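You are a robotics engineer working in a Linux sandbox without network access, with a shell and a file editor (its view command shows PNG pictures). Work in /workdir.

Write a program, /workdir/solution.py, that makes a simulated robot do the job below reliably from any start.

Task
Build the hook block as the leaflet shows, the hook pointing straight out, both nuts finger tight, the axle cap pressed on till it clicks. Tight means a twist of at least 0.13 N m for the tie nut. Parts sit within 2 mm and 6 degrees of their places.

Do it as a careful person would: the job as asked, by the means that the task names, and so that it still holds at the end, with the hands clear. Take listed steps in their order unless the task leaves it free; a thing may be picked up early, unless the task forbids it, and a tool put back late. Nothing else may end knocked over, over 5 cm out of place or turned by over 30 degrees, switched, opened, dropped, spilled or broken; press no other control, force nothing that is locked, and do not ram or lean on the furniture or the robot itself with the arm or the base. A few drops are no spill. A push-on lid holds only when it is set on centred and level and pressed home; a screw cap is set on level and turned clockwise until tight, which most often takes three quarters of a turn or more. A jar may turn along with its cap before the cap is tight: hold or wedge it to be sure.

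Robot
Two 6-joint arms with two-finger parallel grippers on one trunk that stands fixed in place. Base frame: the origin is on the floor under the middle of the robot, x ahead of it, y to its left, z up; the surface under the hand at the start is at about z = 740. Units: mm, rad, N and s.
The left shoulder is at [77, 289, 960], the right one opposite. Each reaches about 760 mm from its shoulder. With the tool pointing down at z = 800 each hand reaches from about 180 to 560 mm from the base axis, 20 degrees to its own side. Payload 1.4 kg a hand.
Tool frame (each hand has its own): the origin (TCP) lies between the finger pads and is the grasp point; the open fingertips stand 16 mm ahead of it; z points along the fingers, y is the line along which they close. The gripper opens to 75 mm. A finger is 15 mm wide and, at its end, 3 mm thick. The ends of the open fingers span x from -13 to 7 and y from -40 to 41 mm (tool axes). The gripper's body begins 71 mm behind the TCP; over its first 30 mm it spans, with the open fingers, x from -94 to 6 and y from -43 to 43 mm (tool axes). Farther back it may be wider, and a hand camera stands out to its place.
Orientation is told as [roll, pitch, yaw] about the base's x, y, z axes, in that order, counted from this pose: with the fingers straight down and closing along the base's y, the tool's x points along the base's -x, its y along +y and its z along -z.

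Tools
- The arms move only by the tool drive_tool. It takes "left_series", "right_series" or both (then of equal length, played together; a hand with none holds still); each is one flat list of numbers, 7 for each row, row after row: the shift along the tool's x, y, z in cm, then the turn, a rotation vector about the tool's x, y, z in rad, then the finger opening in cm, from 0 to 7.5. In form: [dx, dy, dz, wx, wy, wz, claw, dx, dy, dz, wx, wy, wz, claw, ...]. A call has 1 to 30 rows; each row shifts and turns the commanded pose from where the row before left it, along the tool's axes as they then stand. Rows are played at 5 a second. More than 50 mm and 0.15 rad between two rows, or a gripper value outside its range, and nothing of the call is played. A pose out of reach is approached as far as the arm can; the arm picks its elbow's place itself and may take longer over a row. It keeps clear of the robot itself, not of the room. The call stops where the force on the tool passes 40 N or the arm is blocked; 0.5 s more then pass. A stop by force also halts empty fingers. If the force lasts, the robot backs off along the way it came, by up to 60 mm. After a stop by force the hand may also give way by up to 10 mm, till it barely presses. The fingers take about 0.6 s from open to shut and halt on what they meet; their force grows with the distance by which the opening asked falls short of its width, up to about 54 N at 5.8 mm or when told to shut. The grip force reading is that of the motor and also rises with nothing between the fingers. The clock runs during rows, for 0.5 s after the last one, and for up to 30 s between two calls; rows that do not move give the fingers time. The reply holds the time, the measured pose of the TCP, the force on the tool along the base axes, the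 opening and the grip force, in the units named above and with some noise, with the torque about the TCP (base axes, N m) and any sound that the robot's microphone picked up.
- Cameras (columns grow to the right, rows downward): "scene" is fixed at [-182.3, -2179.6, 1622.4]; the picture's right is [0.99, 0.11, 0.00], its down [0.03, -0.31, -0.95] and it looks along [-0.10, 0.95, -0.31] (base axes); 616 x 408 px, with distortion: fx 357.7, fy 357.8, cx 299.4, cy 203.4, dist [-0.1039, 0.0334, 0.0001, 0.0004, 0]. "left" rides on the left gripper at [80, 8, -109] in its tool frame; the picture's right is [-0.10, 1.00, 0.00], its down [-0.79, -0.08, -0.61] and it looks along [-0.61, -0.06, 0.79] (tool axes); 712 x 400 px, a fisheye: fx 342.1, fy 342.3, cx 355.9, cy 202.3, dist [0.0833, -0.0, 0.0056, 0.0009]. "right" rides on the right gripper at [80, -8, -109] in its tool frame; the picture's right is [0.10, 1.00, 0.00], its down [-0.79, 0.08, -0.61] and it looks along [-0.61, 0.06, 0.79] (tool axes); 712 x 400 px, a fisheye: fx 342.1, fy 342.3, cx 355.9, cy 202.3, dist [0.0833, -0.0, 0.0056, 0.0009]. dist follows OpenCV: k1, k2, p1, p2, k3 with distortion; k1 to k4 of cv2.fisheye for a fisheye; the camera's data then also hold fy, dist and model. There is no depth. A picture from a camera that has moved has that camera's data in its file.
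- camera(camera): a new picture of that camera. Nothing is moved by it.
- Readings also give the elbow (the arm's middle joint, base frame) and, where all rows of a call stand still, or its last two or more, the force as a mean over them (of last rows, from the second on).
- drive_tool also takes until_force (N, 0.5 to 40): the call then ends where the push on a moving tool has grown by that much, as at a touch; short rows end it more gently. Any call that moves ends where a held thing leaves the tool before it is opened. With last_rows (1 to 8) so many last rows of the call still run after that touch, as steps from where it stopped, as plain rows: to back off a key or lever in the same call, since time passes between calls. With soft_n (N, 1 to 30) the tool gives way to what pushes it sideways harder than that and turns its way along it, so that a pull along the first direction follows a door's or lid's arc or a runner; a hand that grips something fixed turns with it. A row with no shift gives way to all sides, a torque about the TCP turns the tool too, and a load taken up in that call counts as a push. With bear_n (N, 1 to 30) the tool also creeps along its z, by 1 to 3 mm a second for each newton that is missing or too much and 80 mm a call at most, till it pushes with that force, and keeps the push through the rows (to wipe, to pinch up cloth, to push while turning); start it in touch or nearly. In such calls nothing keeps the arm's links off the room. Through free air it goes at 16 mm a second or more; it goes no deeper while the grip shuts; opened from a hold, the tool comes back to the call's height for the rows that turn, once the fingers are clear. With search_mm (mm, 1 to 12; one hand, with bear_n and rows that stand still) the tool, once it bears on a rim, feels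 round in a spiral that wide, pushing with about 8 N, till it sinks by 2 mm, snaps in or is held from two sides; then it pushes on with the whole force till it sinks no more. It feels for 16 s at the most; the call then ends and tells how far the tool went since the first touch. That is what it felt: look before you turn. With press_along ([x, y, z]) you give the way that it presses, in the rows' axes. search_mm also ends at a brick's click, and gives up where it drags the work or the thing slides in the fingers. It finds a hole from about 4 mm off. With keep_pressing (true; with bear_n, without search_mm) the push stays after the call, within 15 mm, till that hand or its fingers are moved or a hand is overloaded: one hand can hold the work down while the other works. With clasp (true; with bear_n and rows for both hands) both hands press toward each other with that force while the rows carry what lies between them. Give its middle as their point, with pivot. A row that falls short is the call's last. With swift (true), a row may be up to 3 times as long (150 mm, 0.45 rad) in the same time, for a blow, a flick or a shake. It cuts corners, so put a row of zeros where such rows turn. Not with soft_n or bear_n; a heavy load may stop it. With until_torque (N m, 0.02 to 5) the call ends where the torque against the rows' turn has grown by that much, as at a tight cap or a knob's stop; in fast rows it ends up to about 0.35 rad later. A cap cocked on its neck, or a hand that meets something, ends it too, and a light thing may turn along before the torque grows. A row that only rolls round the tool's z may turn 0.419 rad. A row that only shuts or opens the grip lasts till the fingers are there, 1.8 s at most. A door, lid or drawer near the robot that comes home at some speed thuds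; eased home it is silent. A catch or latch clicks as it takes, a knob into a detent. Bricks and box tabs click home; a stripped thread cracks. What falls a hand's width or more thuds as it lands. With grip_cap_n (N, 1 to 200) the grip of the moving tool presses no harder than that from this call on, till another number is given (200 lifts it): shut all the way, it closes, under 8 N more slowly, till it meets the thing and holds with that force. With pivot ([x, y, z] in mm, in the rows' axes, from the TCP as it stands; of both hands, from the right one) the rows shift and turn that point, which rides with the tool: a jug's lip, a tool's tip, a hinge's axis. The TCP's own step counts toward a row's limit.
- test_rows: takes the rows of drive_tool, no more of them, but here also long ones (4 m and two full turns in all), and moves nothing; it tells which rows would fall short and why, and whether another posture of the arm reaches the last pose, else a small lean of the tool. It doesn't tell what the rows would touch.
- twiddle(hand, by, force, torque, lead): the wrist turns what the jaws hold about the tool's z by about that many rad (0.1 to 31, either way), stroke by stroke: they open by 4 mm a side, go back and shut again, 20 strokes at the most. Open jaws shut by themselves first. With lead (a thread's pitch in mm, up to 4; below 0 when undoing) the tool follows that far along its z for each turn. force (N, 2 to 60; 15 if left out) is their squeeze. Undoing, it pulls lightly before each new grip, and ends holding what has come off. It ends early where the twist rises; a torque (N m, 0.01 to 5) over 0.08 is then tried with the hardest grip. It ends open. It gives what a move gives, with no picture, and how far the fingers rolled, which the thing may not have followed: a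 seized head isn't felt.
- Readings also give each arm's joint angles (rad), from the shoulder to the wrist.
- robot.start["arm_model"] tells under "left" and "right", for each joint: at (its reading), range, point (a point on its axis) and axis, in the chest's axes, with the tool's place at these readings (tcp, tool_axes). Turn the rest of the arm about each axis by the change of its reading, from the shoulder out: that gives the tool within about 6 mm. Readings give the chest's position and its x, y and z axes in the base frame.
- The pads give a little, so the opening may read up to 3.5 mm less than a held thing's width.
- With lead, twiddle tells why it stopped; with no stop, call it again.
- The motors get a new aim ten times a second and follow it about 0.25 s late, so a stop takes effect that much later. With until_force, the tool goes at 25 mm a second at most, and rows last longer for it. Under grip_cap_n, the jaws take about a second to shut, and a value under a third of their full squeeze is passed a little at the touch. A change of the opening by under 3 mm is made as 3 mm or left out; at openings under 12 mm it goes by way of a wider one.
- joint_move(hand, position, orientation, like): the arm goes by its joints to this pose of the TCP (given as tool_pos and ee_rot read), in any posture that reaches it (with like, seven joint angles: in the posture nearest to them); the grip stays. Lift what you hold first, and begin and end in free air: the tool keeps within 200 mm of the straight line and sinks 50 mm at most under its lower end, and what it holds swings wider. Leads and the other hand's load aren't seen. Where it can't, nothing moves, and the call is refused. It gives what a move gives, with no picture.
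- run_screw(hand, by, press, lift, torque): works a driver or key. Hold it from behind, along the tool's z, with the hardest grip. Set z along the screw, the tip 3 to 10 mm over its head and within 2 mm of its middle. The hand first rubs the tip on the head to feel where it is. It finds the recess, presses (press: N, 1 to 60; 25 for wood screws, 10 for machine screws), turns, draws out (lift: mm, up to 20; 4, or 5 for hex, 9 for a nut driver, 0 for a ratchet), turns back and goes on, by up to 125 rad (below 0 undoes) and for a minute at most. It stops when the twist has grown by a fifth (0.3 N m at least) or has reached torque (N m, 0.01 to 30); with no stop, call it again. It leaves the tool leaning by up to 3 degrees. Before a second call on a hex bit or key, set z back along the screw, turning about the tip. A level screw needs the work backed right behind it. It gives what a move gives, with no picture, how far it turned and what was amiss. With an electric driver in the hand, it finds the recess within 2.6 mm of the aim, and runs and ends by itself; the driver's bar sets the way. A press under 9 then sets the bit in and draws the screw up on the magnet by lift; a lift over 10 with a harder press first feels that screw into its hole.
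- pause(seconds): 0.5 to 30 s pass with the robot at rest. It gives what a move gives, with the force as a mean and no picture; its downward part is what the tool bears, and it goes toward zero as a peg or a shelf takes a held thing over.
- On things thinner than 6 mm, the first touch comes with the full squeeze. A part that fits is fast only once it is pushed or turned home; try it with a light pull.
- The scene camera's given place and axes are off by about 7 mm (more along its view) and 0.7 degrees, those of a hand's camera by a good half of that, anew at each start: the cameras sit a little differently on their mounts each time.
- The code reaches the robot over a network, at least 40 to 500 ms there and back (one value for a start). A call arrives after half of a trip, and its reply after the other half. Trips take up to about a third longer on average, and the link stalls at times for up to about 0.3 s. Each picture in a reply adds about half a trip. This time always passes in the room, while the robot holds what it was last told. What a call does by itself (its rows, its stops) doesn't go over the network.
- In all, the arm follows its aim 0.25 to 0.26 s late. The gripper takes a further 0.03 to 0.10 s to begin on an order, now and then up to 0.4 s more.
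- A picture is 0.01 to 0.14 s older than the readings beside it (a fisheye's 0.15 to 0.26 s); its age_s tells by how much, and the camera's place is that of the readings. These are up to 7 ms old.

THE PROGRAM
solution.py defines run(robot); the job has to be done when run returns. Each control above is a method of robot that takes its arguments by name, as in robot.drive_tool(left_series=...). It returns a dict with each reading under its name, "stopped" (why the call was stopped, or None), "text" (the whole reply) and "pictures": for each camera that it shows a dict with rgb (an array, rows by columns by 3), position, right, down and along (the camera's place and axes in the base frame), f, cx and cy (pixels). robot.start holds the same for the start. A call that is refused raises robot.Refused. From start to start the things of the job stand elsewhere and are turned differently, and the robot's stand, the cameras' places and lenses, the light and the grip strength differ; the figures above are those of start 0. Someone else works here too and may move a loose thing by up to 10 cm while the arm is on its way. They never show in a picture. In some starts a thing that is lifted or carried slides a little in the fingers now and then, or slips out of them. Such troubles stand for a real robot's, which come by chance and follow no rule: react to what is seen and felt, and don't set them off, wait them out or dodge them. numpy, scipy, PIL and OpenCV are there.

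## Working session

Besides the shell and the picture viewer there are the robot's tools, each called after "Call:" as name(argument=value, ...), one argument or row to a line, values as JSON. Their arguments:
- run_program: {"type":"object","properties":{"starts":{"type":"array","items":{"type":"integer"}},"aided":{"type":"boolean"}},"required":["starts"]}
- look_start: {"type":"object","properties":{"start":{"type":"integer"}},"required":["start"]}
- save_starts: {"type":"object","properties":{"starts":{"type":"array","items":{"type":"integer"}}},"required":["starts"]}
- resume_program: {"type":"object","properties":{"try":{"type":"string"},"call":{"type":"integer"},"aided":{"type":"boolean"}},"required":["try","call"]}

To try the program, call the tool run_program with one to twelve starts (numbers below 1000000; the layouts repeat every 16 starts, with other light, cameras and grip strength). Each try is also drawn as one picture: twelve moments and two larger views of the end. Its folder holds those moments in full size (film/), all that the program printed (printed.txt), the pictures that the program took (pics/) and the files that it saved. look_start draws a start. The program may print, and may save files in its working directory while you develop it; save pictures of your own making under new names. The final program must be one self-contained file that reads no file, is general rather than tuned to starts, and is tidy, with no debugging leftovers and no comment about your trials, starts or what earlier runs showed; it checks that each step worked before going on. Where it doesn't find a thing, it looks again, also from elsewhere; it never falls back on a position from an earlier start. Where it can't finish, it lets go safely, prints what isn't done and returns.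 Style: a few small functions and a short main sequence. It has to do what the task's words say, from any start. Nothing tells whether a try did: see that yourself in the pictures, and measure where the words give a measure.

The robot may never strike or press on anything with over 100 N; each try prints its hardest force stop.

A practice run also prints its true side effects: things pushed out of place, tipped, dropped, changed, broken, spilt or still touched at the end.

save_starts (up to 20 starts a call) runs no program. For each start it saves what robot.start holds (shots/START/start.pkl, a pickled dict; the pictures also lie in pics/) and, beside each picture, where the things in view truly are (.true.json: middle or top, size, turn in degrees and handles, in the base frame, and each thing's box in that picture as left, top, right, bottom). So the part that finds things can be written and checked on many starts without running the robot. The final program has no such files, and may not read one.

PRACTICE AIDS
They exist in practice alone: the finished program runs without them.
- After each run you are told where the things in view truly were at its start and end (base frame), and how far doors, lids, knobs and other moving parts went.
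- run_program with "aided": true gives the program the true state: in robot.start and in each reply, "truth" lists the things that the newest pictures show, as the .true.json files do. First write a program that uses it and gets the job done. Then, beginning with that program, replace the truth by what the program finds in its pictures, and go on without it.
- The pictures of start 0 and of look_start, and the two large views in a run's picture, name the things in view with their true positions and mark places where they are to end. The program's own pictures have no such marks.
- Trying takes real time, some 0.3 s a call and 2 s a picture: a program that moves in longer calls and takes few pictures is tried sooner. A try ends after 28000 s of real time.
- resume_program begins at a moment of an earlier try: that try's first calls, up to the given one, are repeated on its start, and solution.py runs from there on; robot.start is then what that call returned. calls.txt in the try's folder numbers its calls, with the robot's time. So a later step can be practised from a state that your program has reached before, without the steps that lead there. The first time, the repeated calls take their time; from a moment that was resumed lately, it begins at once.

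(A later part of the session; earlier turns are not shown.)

```bash
cd /workdir && ls && wc -l src/*.py
```

```text
__pycache__
dev
pics
runs
shots
solution.py
src
start0
tmp
   84 src/a_geometry.py
   82 src/b_outlines.py
  172 src/c_view.py
  221 src/d_arm.py
   57 src/e_survey.py
  176 src/f_parts.py
  110 src/g_finding.py
  148 src/h_plan.py
   63 src/i_bench.py
  198 src/j_handling.py
   70 src/k_fastening.py
   41 src/y_steps.py
 1422 total
```

```bash
cd /workdir && cat src/a_geometry.py src/b_outlines.py src/c_view.py
```

```text
"""Builds the hook block on its jig, guided by the two hand cameras.

All places are in the jig's frame, in mm: the origin is on the table under the middle of the
studded cheek, z is up and the hook is to point along -y. Poses are 4 x 4 matrices.
"""
import dataclasses
import functools
import itertools

import cv2
import numpy as np
from numpy.linalg import inv, norm
from scipy.ndimage import gaussian_filter1d
from scipy.spatial.transform import Rotation


class Trouble(Exception):
    """A step did not work."""


# ---------------------------------------------------------------- poses

def pose(shift=(0, 0, 0), turn=(0, 0, 0)):
    T = np.eye(4)
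    T[:3, 3] = shift
    T[:3, :3] = turn if np.ndim(turn) == 2 else cv2.Rodrigues(np.array(turn, float))[0]
    return T


def spin(yaw):
    return pose(turn=(0, 0, yaw))


def carry(T, points):
    return np.asarray(points) @ T[:3, :3].T + T[:3, 3]


def rotvec(T):
    return Rotation.from_matrix(T[:3, :3]).as_rotvec()


def nudged(T, step):
    """T turned about its own origin by step[:3] and shifted by step[3:], in the outer axes."""
    return pose(T[:3, 3] + step[3:], pose(turn=step[:3])[:3, :3] @ T[:3, :3])


def gap(A, B):
    """The step that nudges A to B."""
    return np.r_[rotvec(B @ inv(A)), B[:3, 3] - A[:3, 3]]


def raised(T, height):
    return pose((0, 0, height)) @ T


def unit(v):
    return v / (norm(v, axis=-1, keepdims=True) + 1e-12)


def spread(tilt, yaw, level, height):
    """The covariance of a step, from its deviations in rad and mm."""
    return np.diag(np.square([tilt, tilt, yaw, level, level, height]))


def fuse(link, doubt, step, told, before=None):
    """A Kalman update from a fit that made this step under that doubt: the state's step and its covariance."""
    before = link if before is None else before
    return link @ np.linalg.solve(doubt, step), before - link @ told @ inv(np.eye(6) + doubt @ told) @ link.T


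def distance_to(solid, points):
    """Signed distance from a solid: (pose of its foot, half width, half length, corner radius, height)."""
    T, half_x, half_y, corner, height = solid
    p = carry(inv(T), points)
    x, y = abs(p[..., 0]) - half_x + corner, abs(p[..., 1]) - half_y + corner
    side = np.hypot(x.clip(0), y.clip(0)) + np.maximum(x, y).clip(None, 0) - corner
    end = abs(p[..., 2] - height / 2) - height / 2
    return np.hypot(side.clip(0), end.clip(0)) + np.maximum(side, end).clip(None, 0)


def post(x, y, z, radius, height):
    return pose((x, y, z)), radius, radius, radius, height


# ---------------------------------------------------------------- outlines
# An outline has a row for each edge point: its place, the edge's direction (the inside lies to
# its left in a picture) and the colour step from outside to inside (zeros: any step).

ANY, DARK, LIGHT = (0, 0, 0), (-1, 0, 0), (1, 0, 0)
HOOK_HOLE, AXLE, STUDS = -69.0, 24.0, (-30.0, 78.0)
CHEEK_TOP, AXLE_TOP, STUD_TOP = 16.0, 74.0, 83.0


def edge_points(places, directions, cue):
    return np.hstack([places, np.broadcast_to(directions, places.shape), np.broadcast_to(cue, places.shape)])


def line(a, b, cue=ANY, step=3):
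    a, b = np.array(a, float), np.array(b, float)
    count = max(2, round(norm(b - a) / step))
    return edge_points(a + np.outer((np.arange(count) + .5) / count, b - a), unit(b - a), cue)


def circle(x, y, z, radius, cue=ANY, count=32):
    angle = np.arange(count) * 2 * np.pi / count
    c, s = np.cos(angle), np.sin(angle)
    return edge_points(np.c_[x + radius * c, y + radius * s, z + 0 * c], np.c_[-s, c, 0 * c], cue)


def rectangle(half_x, half_y, corner, z, cue, step=6):
    x, y = half_x - corner, half_y - corner
    return np.vstack([line((s * half_x, -s * y, z), (s * half_x, s * y, z), cue, step) for s in (1, -1)]
                     + [line((s * x, s * half_y, z), (-s * x, s * half_y, z), cue, step / 2) for s in (1, -1)])


def facing(outline, eye):
    """Which points of a level outline lie on the side towards the eye."""
    return ((eye[:2] - outline[:, :2]) * outline[:, [4, 3]] * (1, -1)).sum(1) > 0


def flanks(x, y, low, high, radius, eye, cue=ANY):
    """The two sides of an upright cylinder."""
    away = np.array([x, y, 0]) - eye * (1, 1, 0)
    if norm(away) < 2 * radius:
        return np.empty((0, 9))
    sine = radius / norm(away)
    right, back = np.cross(unit(away), (0, 0, radius)) * np.sqrt(1 - sine ** 2), unit(away) * radius * sine
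    foot, head = (x, y, low) - back, (x, y, high) - back
    return np.vstack([line(foot + right, head + right, cue), line(head - right, foot - right, cue)])


def slab(half_x, half_y, corner, z, near_z, cue, eye):
    """The edges of a plate. Those towards the eye show a little lower than the others."""
    outline = rectangle(half_x, half_y, corner, z, cue)
    outline[facing(outline, eye), 2] = near_z
    return outline


def jig_outline(eye):
    parts = [slab(55.15, 118, 4, 6.8, 1.3, DARK, eye), slab(27.1, 94, 13, 15.5, 14.8, LIGHT, eye),
             circle(0, HOOK_HOLE, 15.4, 7.05, DARK, 16)]
    parts += [circle(x, y, 11.9, 6.7, LIGHT, 12) for x in (-44, 44) for y in (-107, 107)]
    for y, radius, top in (STUDS[0], 5.9, STUD_TOP), (STUDS[1], 5.9, STUD_TOP), (AXLE, 7.9, AXLE_TOP):
        parts += [flanks(0, y, CHEEK_TOP + 8, top - 3, radius, eye), circle(0, y, top + .2, radius - 1.25, ANY, 16)]
    return np.vstack(parts)


JIG_SOLIDS = [(pose(), 55, 118, 3, 8), (pose((0, 0, 8)), 27, 94, 12, 8), post(0, AXLE, 16, 8, AXLE_TOP - 16),
              *(post(0, y, 16, 6, STUD_TOP - 16) for y in STUDS),
              *(post(x, y, 8, 7.5, 5) for x in (-44, 44) for y in (-107, 107))]


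def finger_outline(opening):
    """Both fingers as the hand's camera sees them, in the tool's frame."""
    corners = np.array([(-35.8, .55, -24), (-23.3, .55, -4), (-7.15, .55, 16), (4.3, .55, 16), (4.3, 3.4, 16),
                        (6.5, 6.9, -14.3), (6.5, 14.2, -32), (6.5, 20, -46)]) + (0, opening / 2, 0)
    return np.vstack([line(a, b, DARK, 1.5) for side in (corners[::-1], corners * (1, -1, 1))
                      for a, b in zip(side, side[1:])])


def finger_slices():
    """Points that span one finger, from its inner face outwards, and the gripper's body behind it."""
    levels = [(16, -7.2, 3.4), (-4, -23.3, 5.7), (-14, -29.6, 6.9), (-32, -41, 14.2), (-46, -80, 21), (-56, -90, 27)]
    return np.array([[(x, y, z) for x in (back, 6.5) for y in (0, thick)] for z, back, thick in levels])


# ---------------------------------------------------------------- pictures

CELL = 2
GROUND = np.stack([*np.mgrid[-210:340:CELL, -600:600:CELL], np.full((275, 600), 8.)], -1)


def wood_colour(picture):
    pixels = picture['rgb'][::4, ::4].reshape(-1, 3)
    red, green, blue = pixels.T
    woody = (red > 1.08 * green) & (green > 1.15 * blue) & (blue > .35 * red) & (red > 70)
    return np.median(pixels[woody], axis=0) if woody.sum() > 200 else np.array([170., 135, 90])


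# Colours are tested on a picture's tint: its colour divided by that of the table's wood.

def grey(red, green, blue):
    return blue > 1.22 * red


def white(red, green, blue):
    return (blue > 1.22 * red) & (red > .8)


def dark(red, green, blue):
    return red < .55


def charcoal(red, green, blue):
    return (blue > 1.22 * red) & (red < .65)


def bronze(red, green, blue):
    return blue < .8 * red


def yellow(red, green, blue):
    return (blue < .68 * green) & (green > .8) & (red < 1.35 * green)


def scarlet(red, green, blue):
    return (red > 1.45 * green) & (blue > .8 * green)


def bare(red, green, blue):
    return (abs(blue - red) < .2 * red) & (red > .55)


class View:
    """A hand camera's picture, with the camera's pose."""

    def __init__(self, picture, T, hue):
        self.T, self.lens = T, np.array(picture['dist'])
        self.focal = np.array([picture['f'], picture['fy']])
        self.middle = np.array([picture['cx'], picture['cy']])
        rgb = picture['rgb'].astype(np.float32)
        wood = np.float32(hue / hue[0] * wood_colour(picture)[0])
        self.rgb = rgb * (170 / wood[0])
        self.tint = cv2.GaussianBlur(rgb / wood, (0, 0), .8) + .02
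        self.free = np.ones(rgb.shape[:2], np.uint8)

    def project(self, points):
        p = carry(inv(self.T), points)
        r = np.hypot(p[..., :1], p[..., 1:2]) + 1e-9
        angle = np.arctan2(r, p[..., 2:])
        return self.middle + self.focal * p[..., :2] / r * angle * np.polyval([*self.lens[::-1], 1], angle ** 2)

    def on_level(self, pixels, z):
        """Where the rays through these pixels meet the level z."""
        flat = (np.asarray(pixels, float) - self.middle) / self.focal
        angle = r = norm(flat, axis=-1, keepdims=True) + 1e-9
        for _ in range(10):
            angle = r / np.polyval([*self.lens[::-1], 1], angle ** 2)
        rays = np.concatenate([flat / r * np.sin(angle), np.cos(angle)], -1) @ self.T[:3, :3].T
        return self.T[:3, 3] + rays * (self.T[2, 3] - z) / np.maximum(-rays[..., 2:], 1e-3)

    def hide(self, points):
        """Rules out the pixels that a convex body with these corners covers."""
        cv2.fillConvexPoly(self.free, cv2.convexHull(self.project(points).round().astype(np.int32)), 0)

    def contours(self, colour, closing=3):
        mask = cv2.morphologyEx(colour(*self.tint.transpose(2, 0, 1)) * self.free, cv2.MORPH_CLOSE,
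                                np.ones((closing, closing), np.uint8))
        return cv2.findContours(mask, cv2.RETR_EXTERNAL, cv2.CHAIN_APPROX_NONE)[0]

    def ground(self):
        return self.project(GROUND)

    def spots(self, colour, least, most):
        """The pixels in the middle of the patches of a colour whose half width in mm is between these bounds."""
        mask = np.zeros_like(self.free)
        for contour in self.contours(colour, 5):
            small = np.ptp(self.on_level(contour[:, 0], 8), axis=0).max() < 2.5 * most + 20
            cv2.drawContours(mask, [cv2.convexHull(contour) if small else contour], 0, 1, -1)
        depth = CELL * cv2.distanceTransform(self.sample(mask, self.ground), cv2.DIST_L2, 5)
        count, labels = cv2.connectedComponents(np.uint8(depth > least))
        cores = [labels == k for k in range(1, count)]
        return [self.project(GROUND[core].mean(0)) for core in cores if depth[core].max() < most]

    @staticmethod
    def sample(image, pixels):
        return cv2.remap(image, np.atleast_3d(pixels.astype(np.float32)).reshape(len(pixels), -1, 2), None,
                         cv2.INTER_LINEAR).reshape(pixels.shape[:-1] + image.shape[2:])

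    def shows(self, points, solids=()):
        """Which points are in the picture, and hidden neither by the hand nor by one of the solids."""
        seen = self.sample(self.free, self.project(points)) > 0
        sight = points[:, None] + unit(self.T[:3, 3] - points)[:, None] * np.arange(0, 130, 3.)[:, None]
        for solid in solids:
            if distance_to(solid, sight[:, ::10]).min() < 20:
                distance = distance_to(solid, sight)
                seen &= (distance.min(1) > 1.5) | (abs(distance[:, 0]) < 1.5) & (distance.min(1) > -2)
        return seen

    def normals(self, T, outline):
        pixels = self.project(carry(T, outline[:, :3]))
        along = unit(self.project(carry(T, outline[:, :3] + .1 * outline[:, 3:6])) - pixels)
        return pixels, along[:, ::-1] * (1, -1)

    def steps(self, pixels, inward, cue, reach):
        """How strong an edge there is at each half pixel along the normals."""
        offsets = np.arange(-reach - 2, reach + 2.1, .5)
        profile = self.sample(self.rgb, pixels[:, None] + offsets[:, None] * inward[:, None])
        slope = 2 * gaussian_filter1d(profile, 1.4, axis=1, order=1)
        return offsets, np.where(cue.any(1)[:, None], (slope * cue[:, None]).sum(2), norm(slope, axis=2) / 1.5)

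    def edges(self, T, outline, reach):
        """The edge nearest to each point of the outline: its pixel, normal and weight."""
        pixels, inward = self.normals(T, outline)
        offsets, strength = self.steps(pixels, inward, outline[:, 6:], reach)
        left, middle, right = strength[:, 2:-4], strength[:, 3:-3], strength[:, 4:-2]
        peaks = np.where((middle >= left) & (middle > right), middle.clip(0), 0)
        best = np.arange(len(pixels)), (np.sqrt(peaks) * np.exp(-.5 * (offsets[3:-3] / reach) ** 2)).argmax(1)
        fine = (left - right)[best] / np.minimum((left - 2 * middle + right)[best], -1e-6) / 4
        found = pixels + (offsets[3:-3][best[1]] + fine.clip(-.5, .5))[:, None] * inward
        return found, inward, ((peaks[best] - 2) / 8).clip(0, 1)

    def slide(self, T, outline, reach):
        """The pose shifted across the line of sight to where the outline matches best."""
        pixels, inward = self.normals(T, outline)
        grid = np.arange(-reach, reach + .1, 1 if reach < 12 else 2)
        shifts = np.stack(np.meshgrid(grid, grid), -1).reshape(-1, 2)
        places = pixels[:, None] + shifts
        slope = (self.sample(self.rgb, places + inward[:, None]) - self.sample(self.rgb, places - inward[:, None])) / 2
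        cue = outline[:, None, 6:]
        strength = np.where(cue.any(2), (slope * cue).sum(2), norm(slope, axis=2) / 1.5)
        match = np.tanh(strength.clip(0) / 15).mean(0) * (1 - .1 * (shifts ** 2).sum(1) / reach ** 2)
        middle = carry(T, outline[:, :3].mean(0))
        return pose(self.on_level(self.project(middle) + shifts[match.argmax()], middle[2]) - middle) @ T

    def fit(self, shape, guess, doubt, solids=(), search=0, start=None, reaches=(4, 3, 2, 1.5, 1.5)):
        """Fits a shape's pose. Returns it, the share of its edges that match, and what the picture tells of it."""
        T = guess if start is None else start
        outline = shape(carry(inv(T), self.T[:3, 3]))
        outline = outline[self.shows(carry(T, outline[:, :3]), solids)]
        if len(outline) < 12:
            return guess, 0., np.zeros((6, 6))
        if search:
            return self.fit(shape, guess, doubt, solids, 0, self.slide(T, outline, search), reaches)
        trust = inv(doubt)
        for reach in reaches:
            found, inward, weight = self.edges(T, outline, reach)
            for _ in range(2):
                trials = np.array([carry(nudged(T, step), outline[:, :3]) for step in np.eye(7, 6, -1) * 1e-4])
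                miss = ((self.project(trials) - found) * inward).sum(2)
                slope, miss = (miss[1:] - miss[0]) * 1e4, miss[0]
                weighted = slope * weight / (1 + (3 * miss / reach) ** 2) / reach ** 2
                told = weighted @ slope.T
                T = nudged(T, -np.linalg.solve(told + trust, weighted @ miss + trust @ gap(guess, T)))
        return T, (weight * np.exp(-miss ** 2)).sum() / (len(miss) + 4), told
```

```bash
cd /workdir && cat src/d_arm.py src/e_survey.py
```

```text
# ---------------------------------------------------------------- arms

DOWN = pose(turn=np.diag([-1., 1, -1]))
JOINTS = [0, 1, 3, 4, 5, 6]
TIP = 16.0
OPEN = 75.0
TRAVEL_HEIGHT = 155.0


class Arm:
    """An arm and its camera. Its readings are off; a Kalman filter learns by how much from views of the jig.

    The filter's state: a step of the base (6), a step of the flange (6), the joints' offsets (6),
    their give under weight (6) and their play at the moment (6).
    """
    PLAY = .004
    DOUBT = np.diag(np.square([.008, .008, .08, 40, 40, 5] + [.006] * 3 + [1] * 3 + [.02, .03, .04, .06, .04, .06]
                              + [0, .02, .02, .02, .02, 0] + [PLAY] * 6))

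    def __init__(self, robot, side):
        self.robot, self.side, self.sign = robot, side, 1 if side == 'left' else -1
        model, chest = robot.start['arm_model'][side], np.array(robot.start['chest position'])
        self.zero, self.range = np.array(model['at'])[JOINTS], np.array(model['range'])[JOINTS] + (.1, -.1)
        self.axes, self.points = unit(np.array(model['axis'])[JOINTS]), np.array(model['point'])[JOINTS] + chest
        self.flange = pose(model['tcp'] + chest, Rotation.from_matrix(np.transpose(model['tool_axes'])).as_matrix())
        self.mount = pose((80, 8 * self.sign, -109),
                          Rotation.from_euler('xyz', [-37.7, 0, 90 + 5.6 * self.sign], degrees=True).as_matrix())
        self.base = pose((0, 0, -740))
        self.state, self.doubt = np.zeros(30), self.DOUBT
        self.hue, self.opening, self.failed = np.ones(3), OPEN, []
        self.kind, self.span, self.held, self.taken = None, 0, np.eye(4), np.eye(4)
        self.take(robot.start)
        self.q_seen = self.q

    def take(self, reply):
        """Keeps the readings of a reply."""
        self.reply = reply
        turn = Rotation.from_euler('xyz', reply[self.side + '_ee_rot']).as_matrix()
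        self.reading = pose(reply[self.side + '_tool_pos'], turn) @ DOWN
        self.q = np.array(reply[self.side + '_joint angles'])[JOINTS]
        self.width = reply[self.side + '_gripper_width']

    def chain(self, q):
        """The tool's pose as it would be read at these joint angles, and how it moves with each joint."""
        turns = Rotation.from_rotvec(((q - self.zero)[..., None] * self.axes).reshape(-1, 3)).as_matrix()
        links = np.tile(np.eye(4), q.shape + (1, 1))
        links[..., :3, :3] = turns.reshape(q.shape + (3, 3))
        links[..., :3, 3] = self.points - np.einsum('...jab,jb->...ja', links[..., :3, :3], self.points)
        for j in range(1, 6):
            links[..., j, :, :] = links[..., j - 1, :, :] @ links[..., j, :, :]
        T = links[..., 5, :, :] @ self.flange
        axes = np.einsum('...jab,jb->...ja', links[..., :3, :3], self.axes)
        points = np.einsum('...jab,jb->...ja', links[..., :3, :3], self.points) + links[..., :3, 3]
        return T, np.concatenate([axes, np.cross(axes, T[..., None, :3, 3] - points)], -1)

    def true_pose(self, q, state=None):
        s = self.state if state is None else state
        T, motion = self.chain(q)
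        weight = T[..., None, :3, :3] @ (-40, 0, -110)
        lever = (motion[..., 3:] + np.cross(motion[..., :3], weight))[..., 2] / 400
        fading = np.exp(-norm(q - self.q_seen, axis=-1, keepdims=True))
        true = self.chain(q + s[12:18] + s[18:24] * lever + s[24:] * fading)[0]
        return nudged(self.base, s[:6]) @ true @ pose(s[9:12], s[6:9])

    def tool(self, q=None, reading=None):
        """Where the tool truly is."""
        q, reading = (self.q, self.reading) if q is None else (q, reading)
        return self.true_pose(q) @ inv(self.chain(q)[0]) @ reading

    def solve(self, goals):
        """Joint angles for each of these tool poses, and whether they reach it."""
        goals = np.asarray(goals)
        away = carry(inv(self.base), goals[..., :3, 3]) - self.points[0]
        q = np.arctan2(away[..., 1:2], away[..., :1]) * (1, 0, 0, 0, 0, 0) + (0, .6, 1.5, 1, 1.57, 0)
        scale = np.repeat([1, 1 / 200], 3)
        for _ in range(25):
            T = self.true_pose(q)
            turns = Rotation.from_matrix((goals @ inv(T))[..., :3, :3].reshape(-1, 3, 3)).as_rotvec()
            miss = np.concatenate([turns.reshape(away.shape), (goals - T)[..., :3, 3]], -1)
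            if abs(miss * scale).max() < 1e-4:
                break
            motion = self.chain(q)[1] * scale
            miss = (miss.reshape(-1, 3) @ self.base[:3, :3]).reshape(q.shape) * scale
            step = np.linalg.solve(motion @ motion.swapaxes(-1, -2) + 1e-3 * np.eye(6), motion @ miss[..., None])[..., 0]
            q = np.clip(q + step / np.maximum(1, 2 * abs(step).max(-1, keepdims=True)), *self.range.T)
        return q, norm(self.true_pose(q) - goals, axis=(-1, -2)) < .3

    def learn(self, view, q, solids):
        """Fits the jig in a view taken at q; corrects the view and the filter. Returns how well it matched."""
        fading = np.r_[np.ones(24), np.full(6, np.exp(-norm(q - self.q_seen) - .05))]
        self.state, self.q_seen = self.state * fading, q
        self.doubt = self.doubt * np.outer(fading, fading) + np.diag((1 - fading ** 2) * self.PLAY ** 2)
        before = self.true_pose(q)
        effect = np.array([gap(np.eye(4), before @ inv(self.true_pose(q, self.state + step)))
                           for step in np.eye(30) * 1e-5]).T * 1e5
        doubt = effect @ self.doubt @ effect.T + spread(3e-4, 3e-4, .1, .1)
        search = int(np.clip(4 * np.sqrt(doubt[3, 3] + doubt[4, 4]), 8, 40))
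        reaches = (12, 8, 6, 4, 3, 2, 1.5, 1.5) if search > 15 else (5, 4, 3, 2, 1.5, 1.5)
        T, match, told = view.fit(jig_outline, np.eye(4), doubt, solids, search, reaches=reaches)
        if match > .35:
            step, self.doubt = fuse(self.doubt @ effect.T, doubt, gap(np.eye(4), T), told, self.doubt)
            self.state = self.state + step
            view.T = inv(T) @ view.T
        return match

    def find_fingers(self, pictures):
        """Learns from the fingers' outlines where the camera sits on the hand."""
        shifts = []
        for picture in pictures:
            view = View(picture, DOWN @ self.mount, self.hue)
            fits = [view.fit(lambda eye: finger_outline(OPEN), DOWN, spread(.004, .004, 6, 6), search=30,
                             start=raised(DOWN, z), reaches=(6, 4, 3, 2, 1.5)) for z in (-10, -3, 3, 10)]
            shifts.append(max(fits, key=lambda fit: fit[1])[:2])
        shifts = [gap(DOWN, T) for T, match in shifts if match > .9 * max(match for _, match in shifts)]
        self.mount = inv(nudged(DOWN, np.mean(shifts, axis=0))) @ DOWN @ self.mount

    def view(self, picture, tool, width):
        """A picture as a view, with the hand's own pixels marked."""
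        view = View(picture, tool @ self.mount, self.hue)
        slices = finger_slices() + (0, width / 2, 0)
        pieces = [np.vstack(pair) * (1, side, 1) for pair in zip(slices, slices[1:]) for side in (1, -1)]
        pieces.append([(x, y, z) for x in (-90, 7) for y in (-50, 0, 50) for z in (-60, -75)])
        for piece in pieces:
            view.hide(carry(tool, piece))
        view.free = cv2.erode(view.free, np.ones((7, 7), np.uint8), borderValue=0)
        return view

    def drive(self, goals, pace=32, rest=2, **options):
        """Drives through these poses, given as they would be read. Returns why it stopped early, if it did."""
        rows, at = [], self.reading
        for goal in goals:
            shift, turn = (inv(at) @ goal)[:3, 3], rotvec(inv(at) @ goal)
            count = int(max(norm(shift), norm(turn) * 280) / pace) + 1
            rows += [[*(shift @ pose(turn=turn * k / count)[:3, :3] / count / 10), *(turn / count)] for k in range(count)]
            at = goal
        rows += [[0] * 6] * rest
        for first in range(0, len(rows), 30):
            series = [float(value) for row in rows[first:first + 30] for value in (*row, self.opening / 10)]
            self.take(self.robot.drive_tool(**{self.side + '_series': series}, **options))
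            if self.reply['stopped']:
                break
        return self.reply['stopped']

    def as_read(self, T):
        return self.chain(self.solve(T)[0])[0]

    def go(self, T, within=.6):
        """Goes to a true pose. Each approach ends downwards, so the joints' friction acts as in a further descent."""
        goal = self.as_read(T)
        for _ in range(4):
            if self.drive([raised(goal, 6), goal], 10):
                raise Trouble('the arm was stopped')
            if norm(gap(self.reading, goal) * (100, 100, 100, 1, 1, .5)) < within:
                break

    def shift(self, by, pace=8, **options):
        """Shifts the tool from where it was last sent."""
        return self.drive([self.as_read(pose(by) @ self.tool())], pace, **options)

    def rise(self):
        """Lifts the hand straight up, clear of the studs."""
        self.shift((0, 0, max(30, STUD_TOP + TIP + 20 - self.tool()[2, 3])), 12)

    def stir(self, radius, depth):
        """Goes down in small circles, so that a chamfer finds its hole before the push grows."""
        share = np.linspace(0, 1, 29)[1:]
        angle, wide = share * 8 * np.pi, radius * np.minimum(1, 7 * np.minimum(share, 1 - share))
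        shifts = np.c_[wide * np.cos(angle), wide * np.sin(angle), -depth * share]
        return self.drive([pose(by) @ self.reading for by in shifts])

    def jaws(self, opening, force=None):
        self.opening = opening
        self.drive([], rest=7 if force else 3, **({'grip_cap_n': force} if force else {}))

    def press(self, force, rest=6, **options):
        """Creeps straight down till it bears on something with this force."""
        return self.drive([], rest=rest, bear_n=force, press_along=(-self.tool()[2, :3]).tolist(), **options)

    def holds(self):
        return self.kind is not None and -5 < self.width - self.span < 4

    def heard(self, *sounds):
        return any(sound in str(self.reply.get('heard')) for sound in sounds)

    def load(self):
        """The pose of the part in the fingers."""
        return self.tool() @ self.held

    def heading(self, place):
        """The direction from the shoulder to a place."""
        x, y = place[:2] - carry(self.base, self.points[0])[:2]
        return np.arctan2(y, x)

    def drawn_in(self, T, elbow=.85):
        """A pose drawn in towards the shoulder as far as the arm needs, and the joint angles for it."""
        outward = spin(self.heading(T[:3, 3]))[:3, 0]
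        poses = [pose(-far * outward) @ T for far in range(0, 200, 10)]
        q, reached = self.solve(poses)
        first = (reached & (q[:, 2] > elbow)).argmax()
        return poses[first], q[first]

    def travel(self, T):
        """Goes to a true pose by way of the travelling height."""
        goal = self.as_read(T)
        first, last = (self.drawn_in(raised(end, max(0, TRAVEL_HEIGHT - end[2, 3])), .3)[1] for end in (self.tool(), T))
        way = self.chain(np.linspace(first, last, int(abs(last - first).max() / .3) + 2))[0]
        way[:, 2, 3] = np.linspace(way[0, 2, 3], way[-1, 2, 3], len(way))
        if self.drive([*way, goal]):
            raise Trouble('the arm was stopped on its way')

    def snap(self):
        """A picture, with the readings that belong to it."""
        return self.robot.camera(camera=self.side)['pictures'][self.side], self.q, self.reading

    def look(self):
        return self.view(self.snap()[0], self.tool(), self.width)

    def park(self):
        self.travel(self.base @ pose((220, 470 * self.sign, 960)) @ DOWN)


# ---------------------------------------------------------------- the jig and the arms' calibration

def hand_pose(x, y, z, yaw=0., tilt=0.):
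    """A tool pose. With no yaw the fingers close along y; a tilt points them ahead."""
    return pose((x, y, z)) @ spin(yaw) @ pose(turn=(0, -tilt, 0)) @ DOWN


def long_axis(points):
    """The middle, heading, length and width of the level box round some points."""
    middle, sides, angle = cv2.minAreaRect(np.float32(points[:, :2]))
    return middle, np.radians(angle) - (sides[0] > sides[1]) * np.pi / 2, max(sides), min(sides)


def spot_jig(view):
    """The jig's most likely pose in a view that is not yet calibrated, and how well it matches."""
    best = np.eye(4), 0.
    for contour in view.contours(yellow, 13):
        middle, heading, length, width = long_axis(view.on_level(contour[:, 0], CHEEK_TOP))
        for flip in (0, np.pi) if 150 < length < 230 and 30 < width < 90 else ():
            fit = view.fit(jig_outline, pose((*middle, 0)) @ spin(heading + flip), spread(.06, .06, 15, 12),
                           search=16, reaches=(10, 8, 6, 4, 3, 2, 1.5))
            best = max(best, fit[:2], key=lambda fit: fit[1])
    return best


def tour(arm, lift=0, yaw=0):
    """Takes the camera over the arm's side of the table, halting at each view point."""
    arm.opening = OPEN
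    for x, y, tilt in (220, 420, 0), (230, 110, 0), (350, -20, 0), (470, 70, .3), (480, 370, .3), (360, 400, 0):
        arm.travel(arm.drawn_in(arm.base @ hand_pose(x, y * arm.sign, 950 + lift, yaw, tilt))[0])
        yield


def calibrate(arm):
    """Looks over the arm's side of the table, finds the jig and calibrates the arm on it. Returns the views."""
    shots = [arm.snap() for _ in tour(arm)]
    arm.hue = np.median([wood_colour(picture) for picture, _, _ in shots], axis=0)
    arm.find_fingers([picture for picture, _, _ in shots])
    spots = [spot_jig(arm.view(picture, arm.tool(q, reading), OPEN)) for picture, q, reading in shots]
    order = np.argsort([-match for _, match in spots])
    jig, match = spots[order[0]]
    if match < .5:
        raise Trouble('the jig was not found')
    arm.base = inv(pose(jig[:3, 3] * (1, 1, 0)) @ spin(rotvec(jig)[2])) @ arm.base
    for picture, q, reading in (shots[k] for k in order):
        arm.learn(arm.view(picture, arm.tool(q, reading), OPEN), q, JIG_SOLIDS)
    for yaw, tilt in (-1.4, 0), (0, .35), (1.4, 0):
        stand = hand_pose(0, 0, 170, arm.heading(np.zeros(2)) + yaw, tilt) @ pose((25 + 100 * tilt, 0, 0))
        arm.travel(arm.drawn_in(stand)[0])
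        shots.append(arm.snap())
        arm.learn(arm.view(shots[-1][0], arm.tool(), OPEN), arm.q, JIG_SOLIDS)
    arm.doubt = arm.DOUBT / 4
    for picture, q, reading in (shots[k] for k in (7, 6, 8, *order)):
        arm.learn(arm.view(picture, arm.tool(q, reading), OPEN), q, JIG_SOLIDS)
    return [arm.view(picture, arm.tool(q, reading), OPEN) for picture, q, reading in shots]
```

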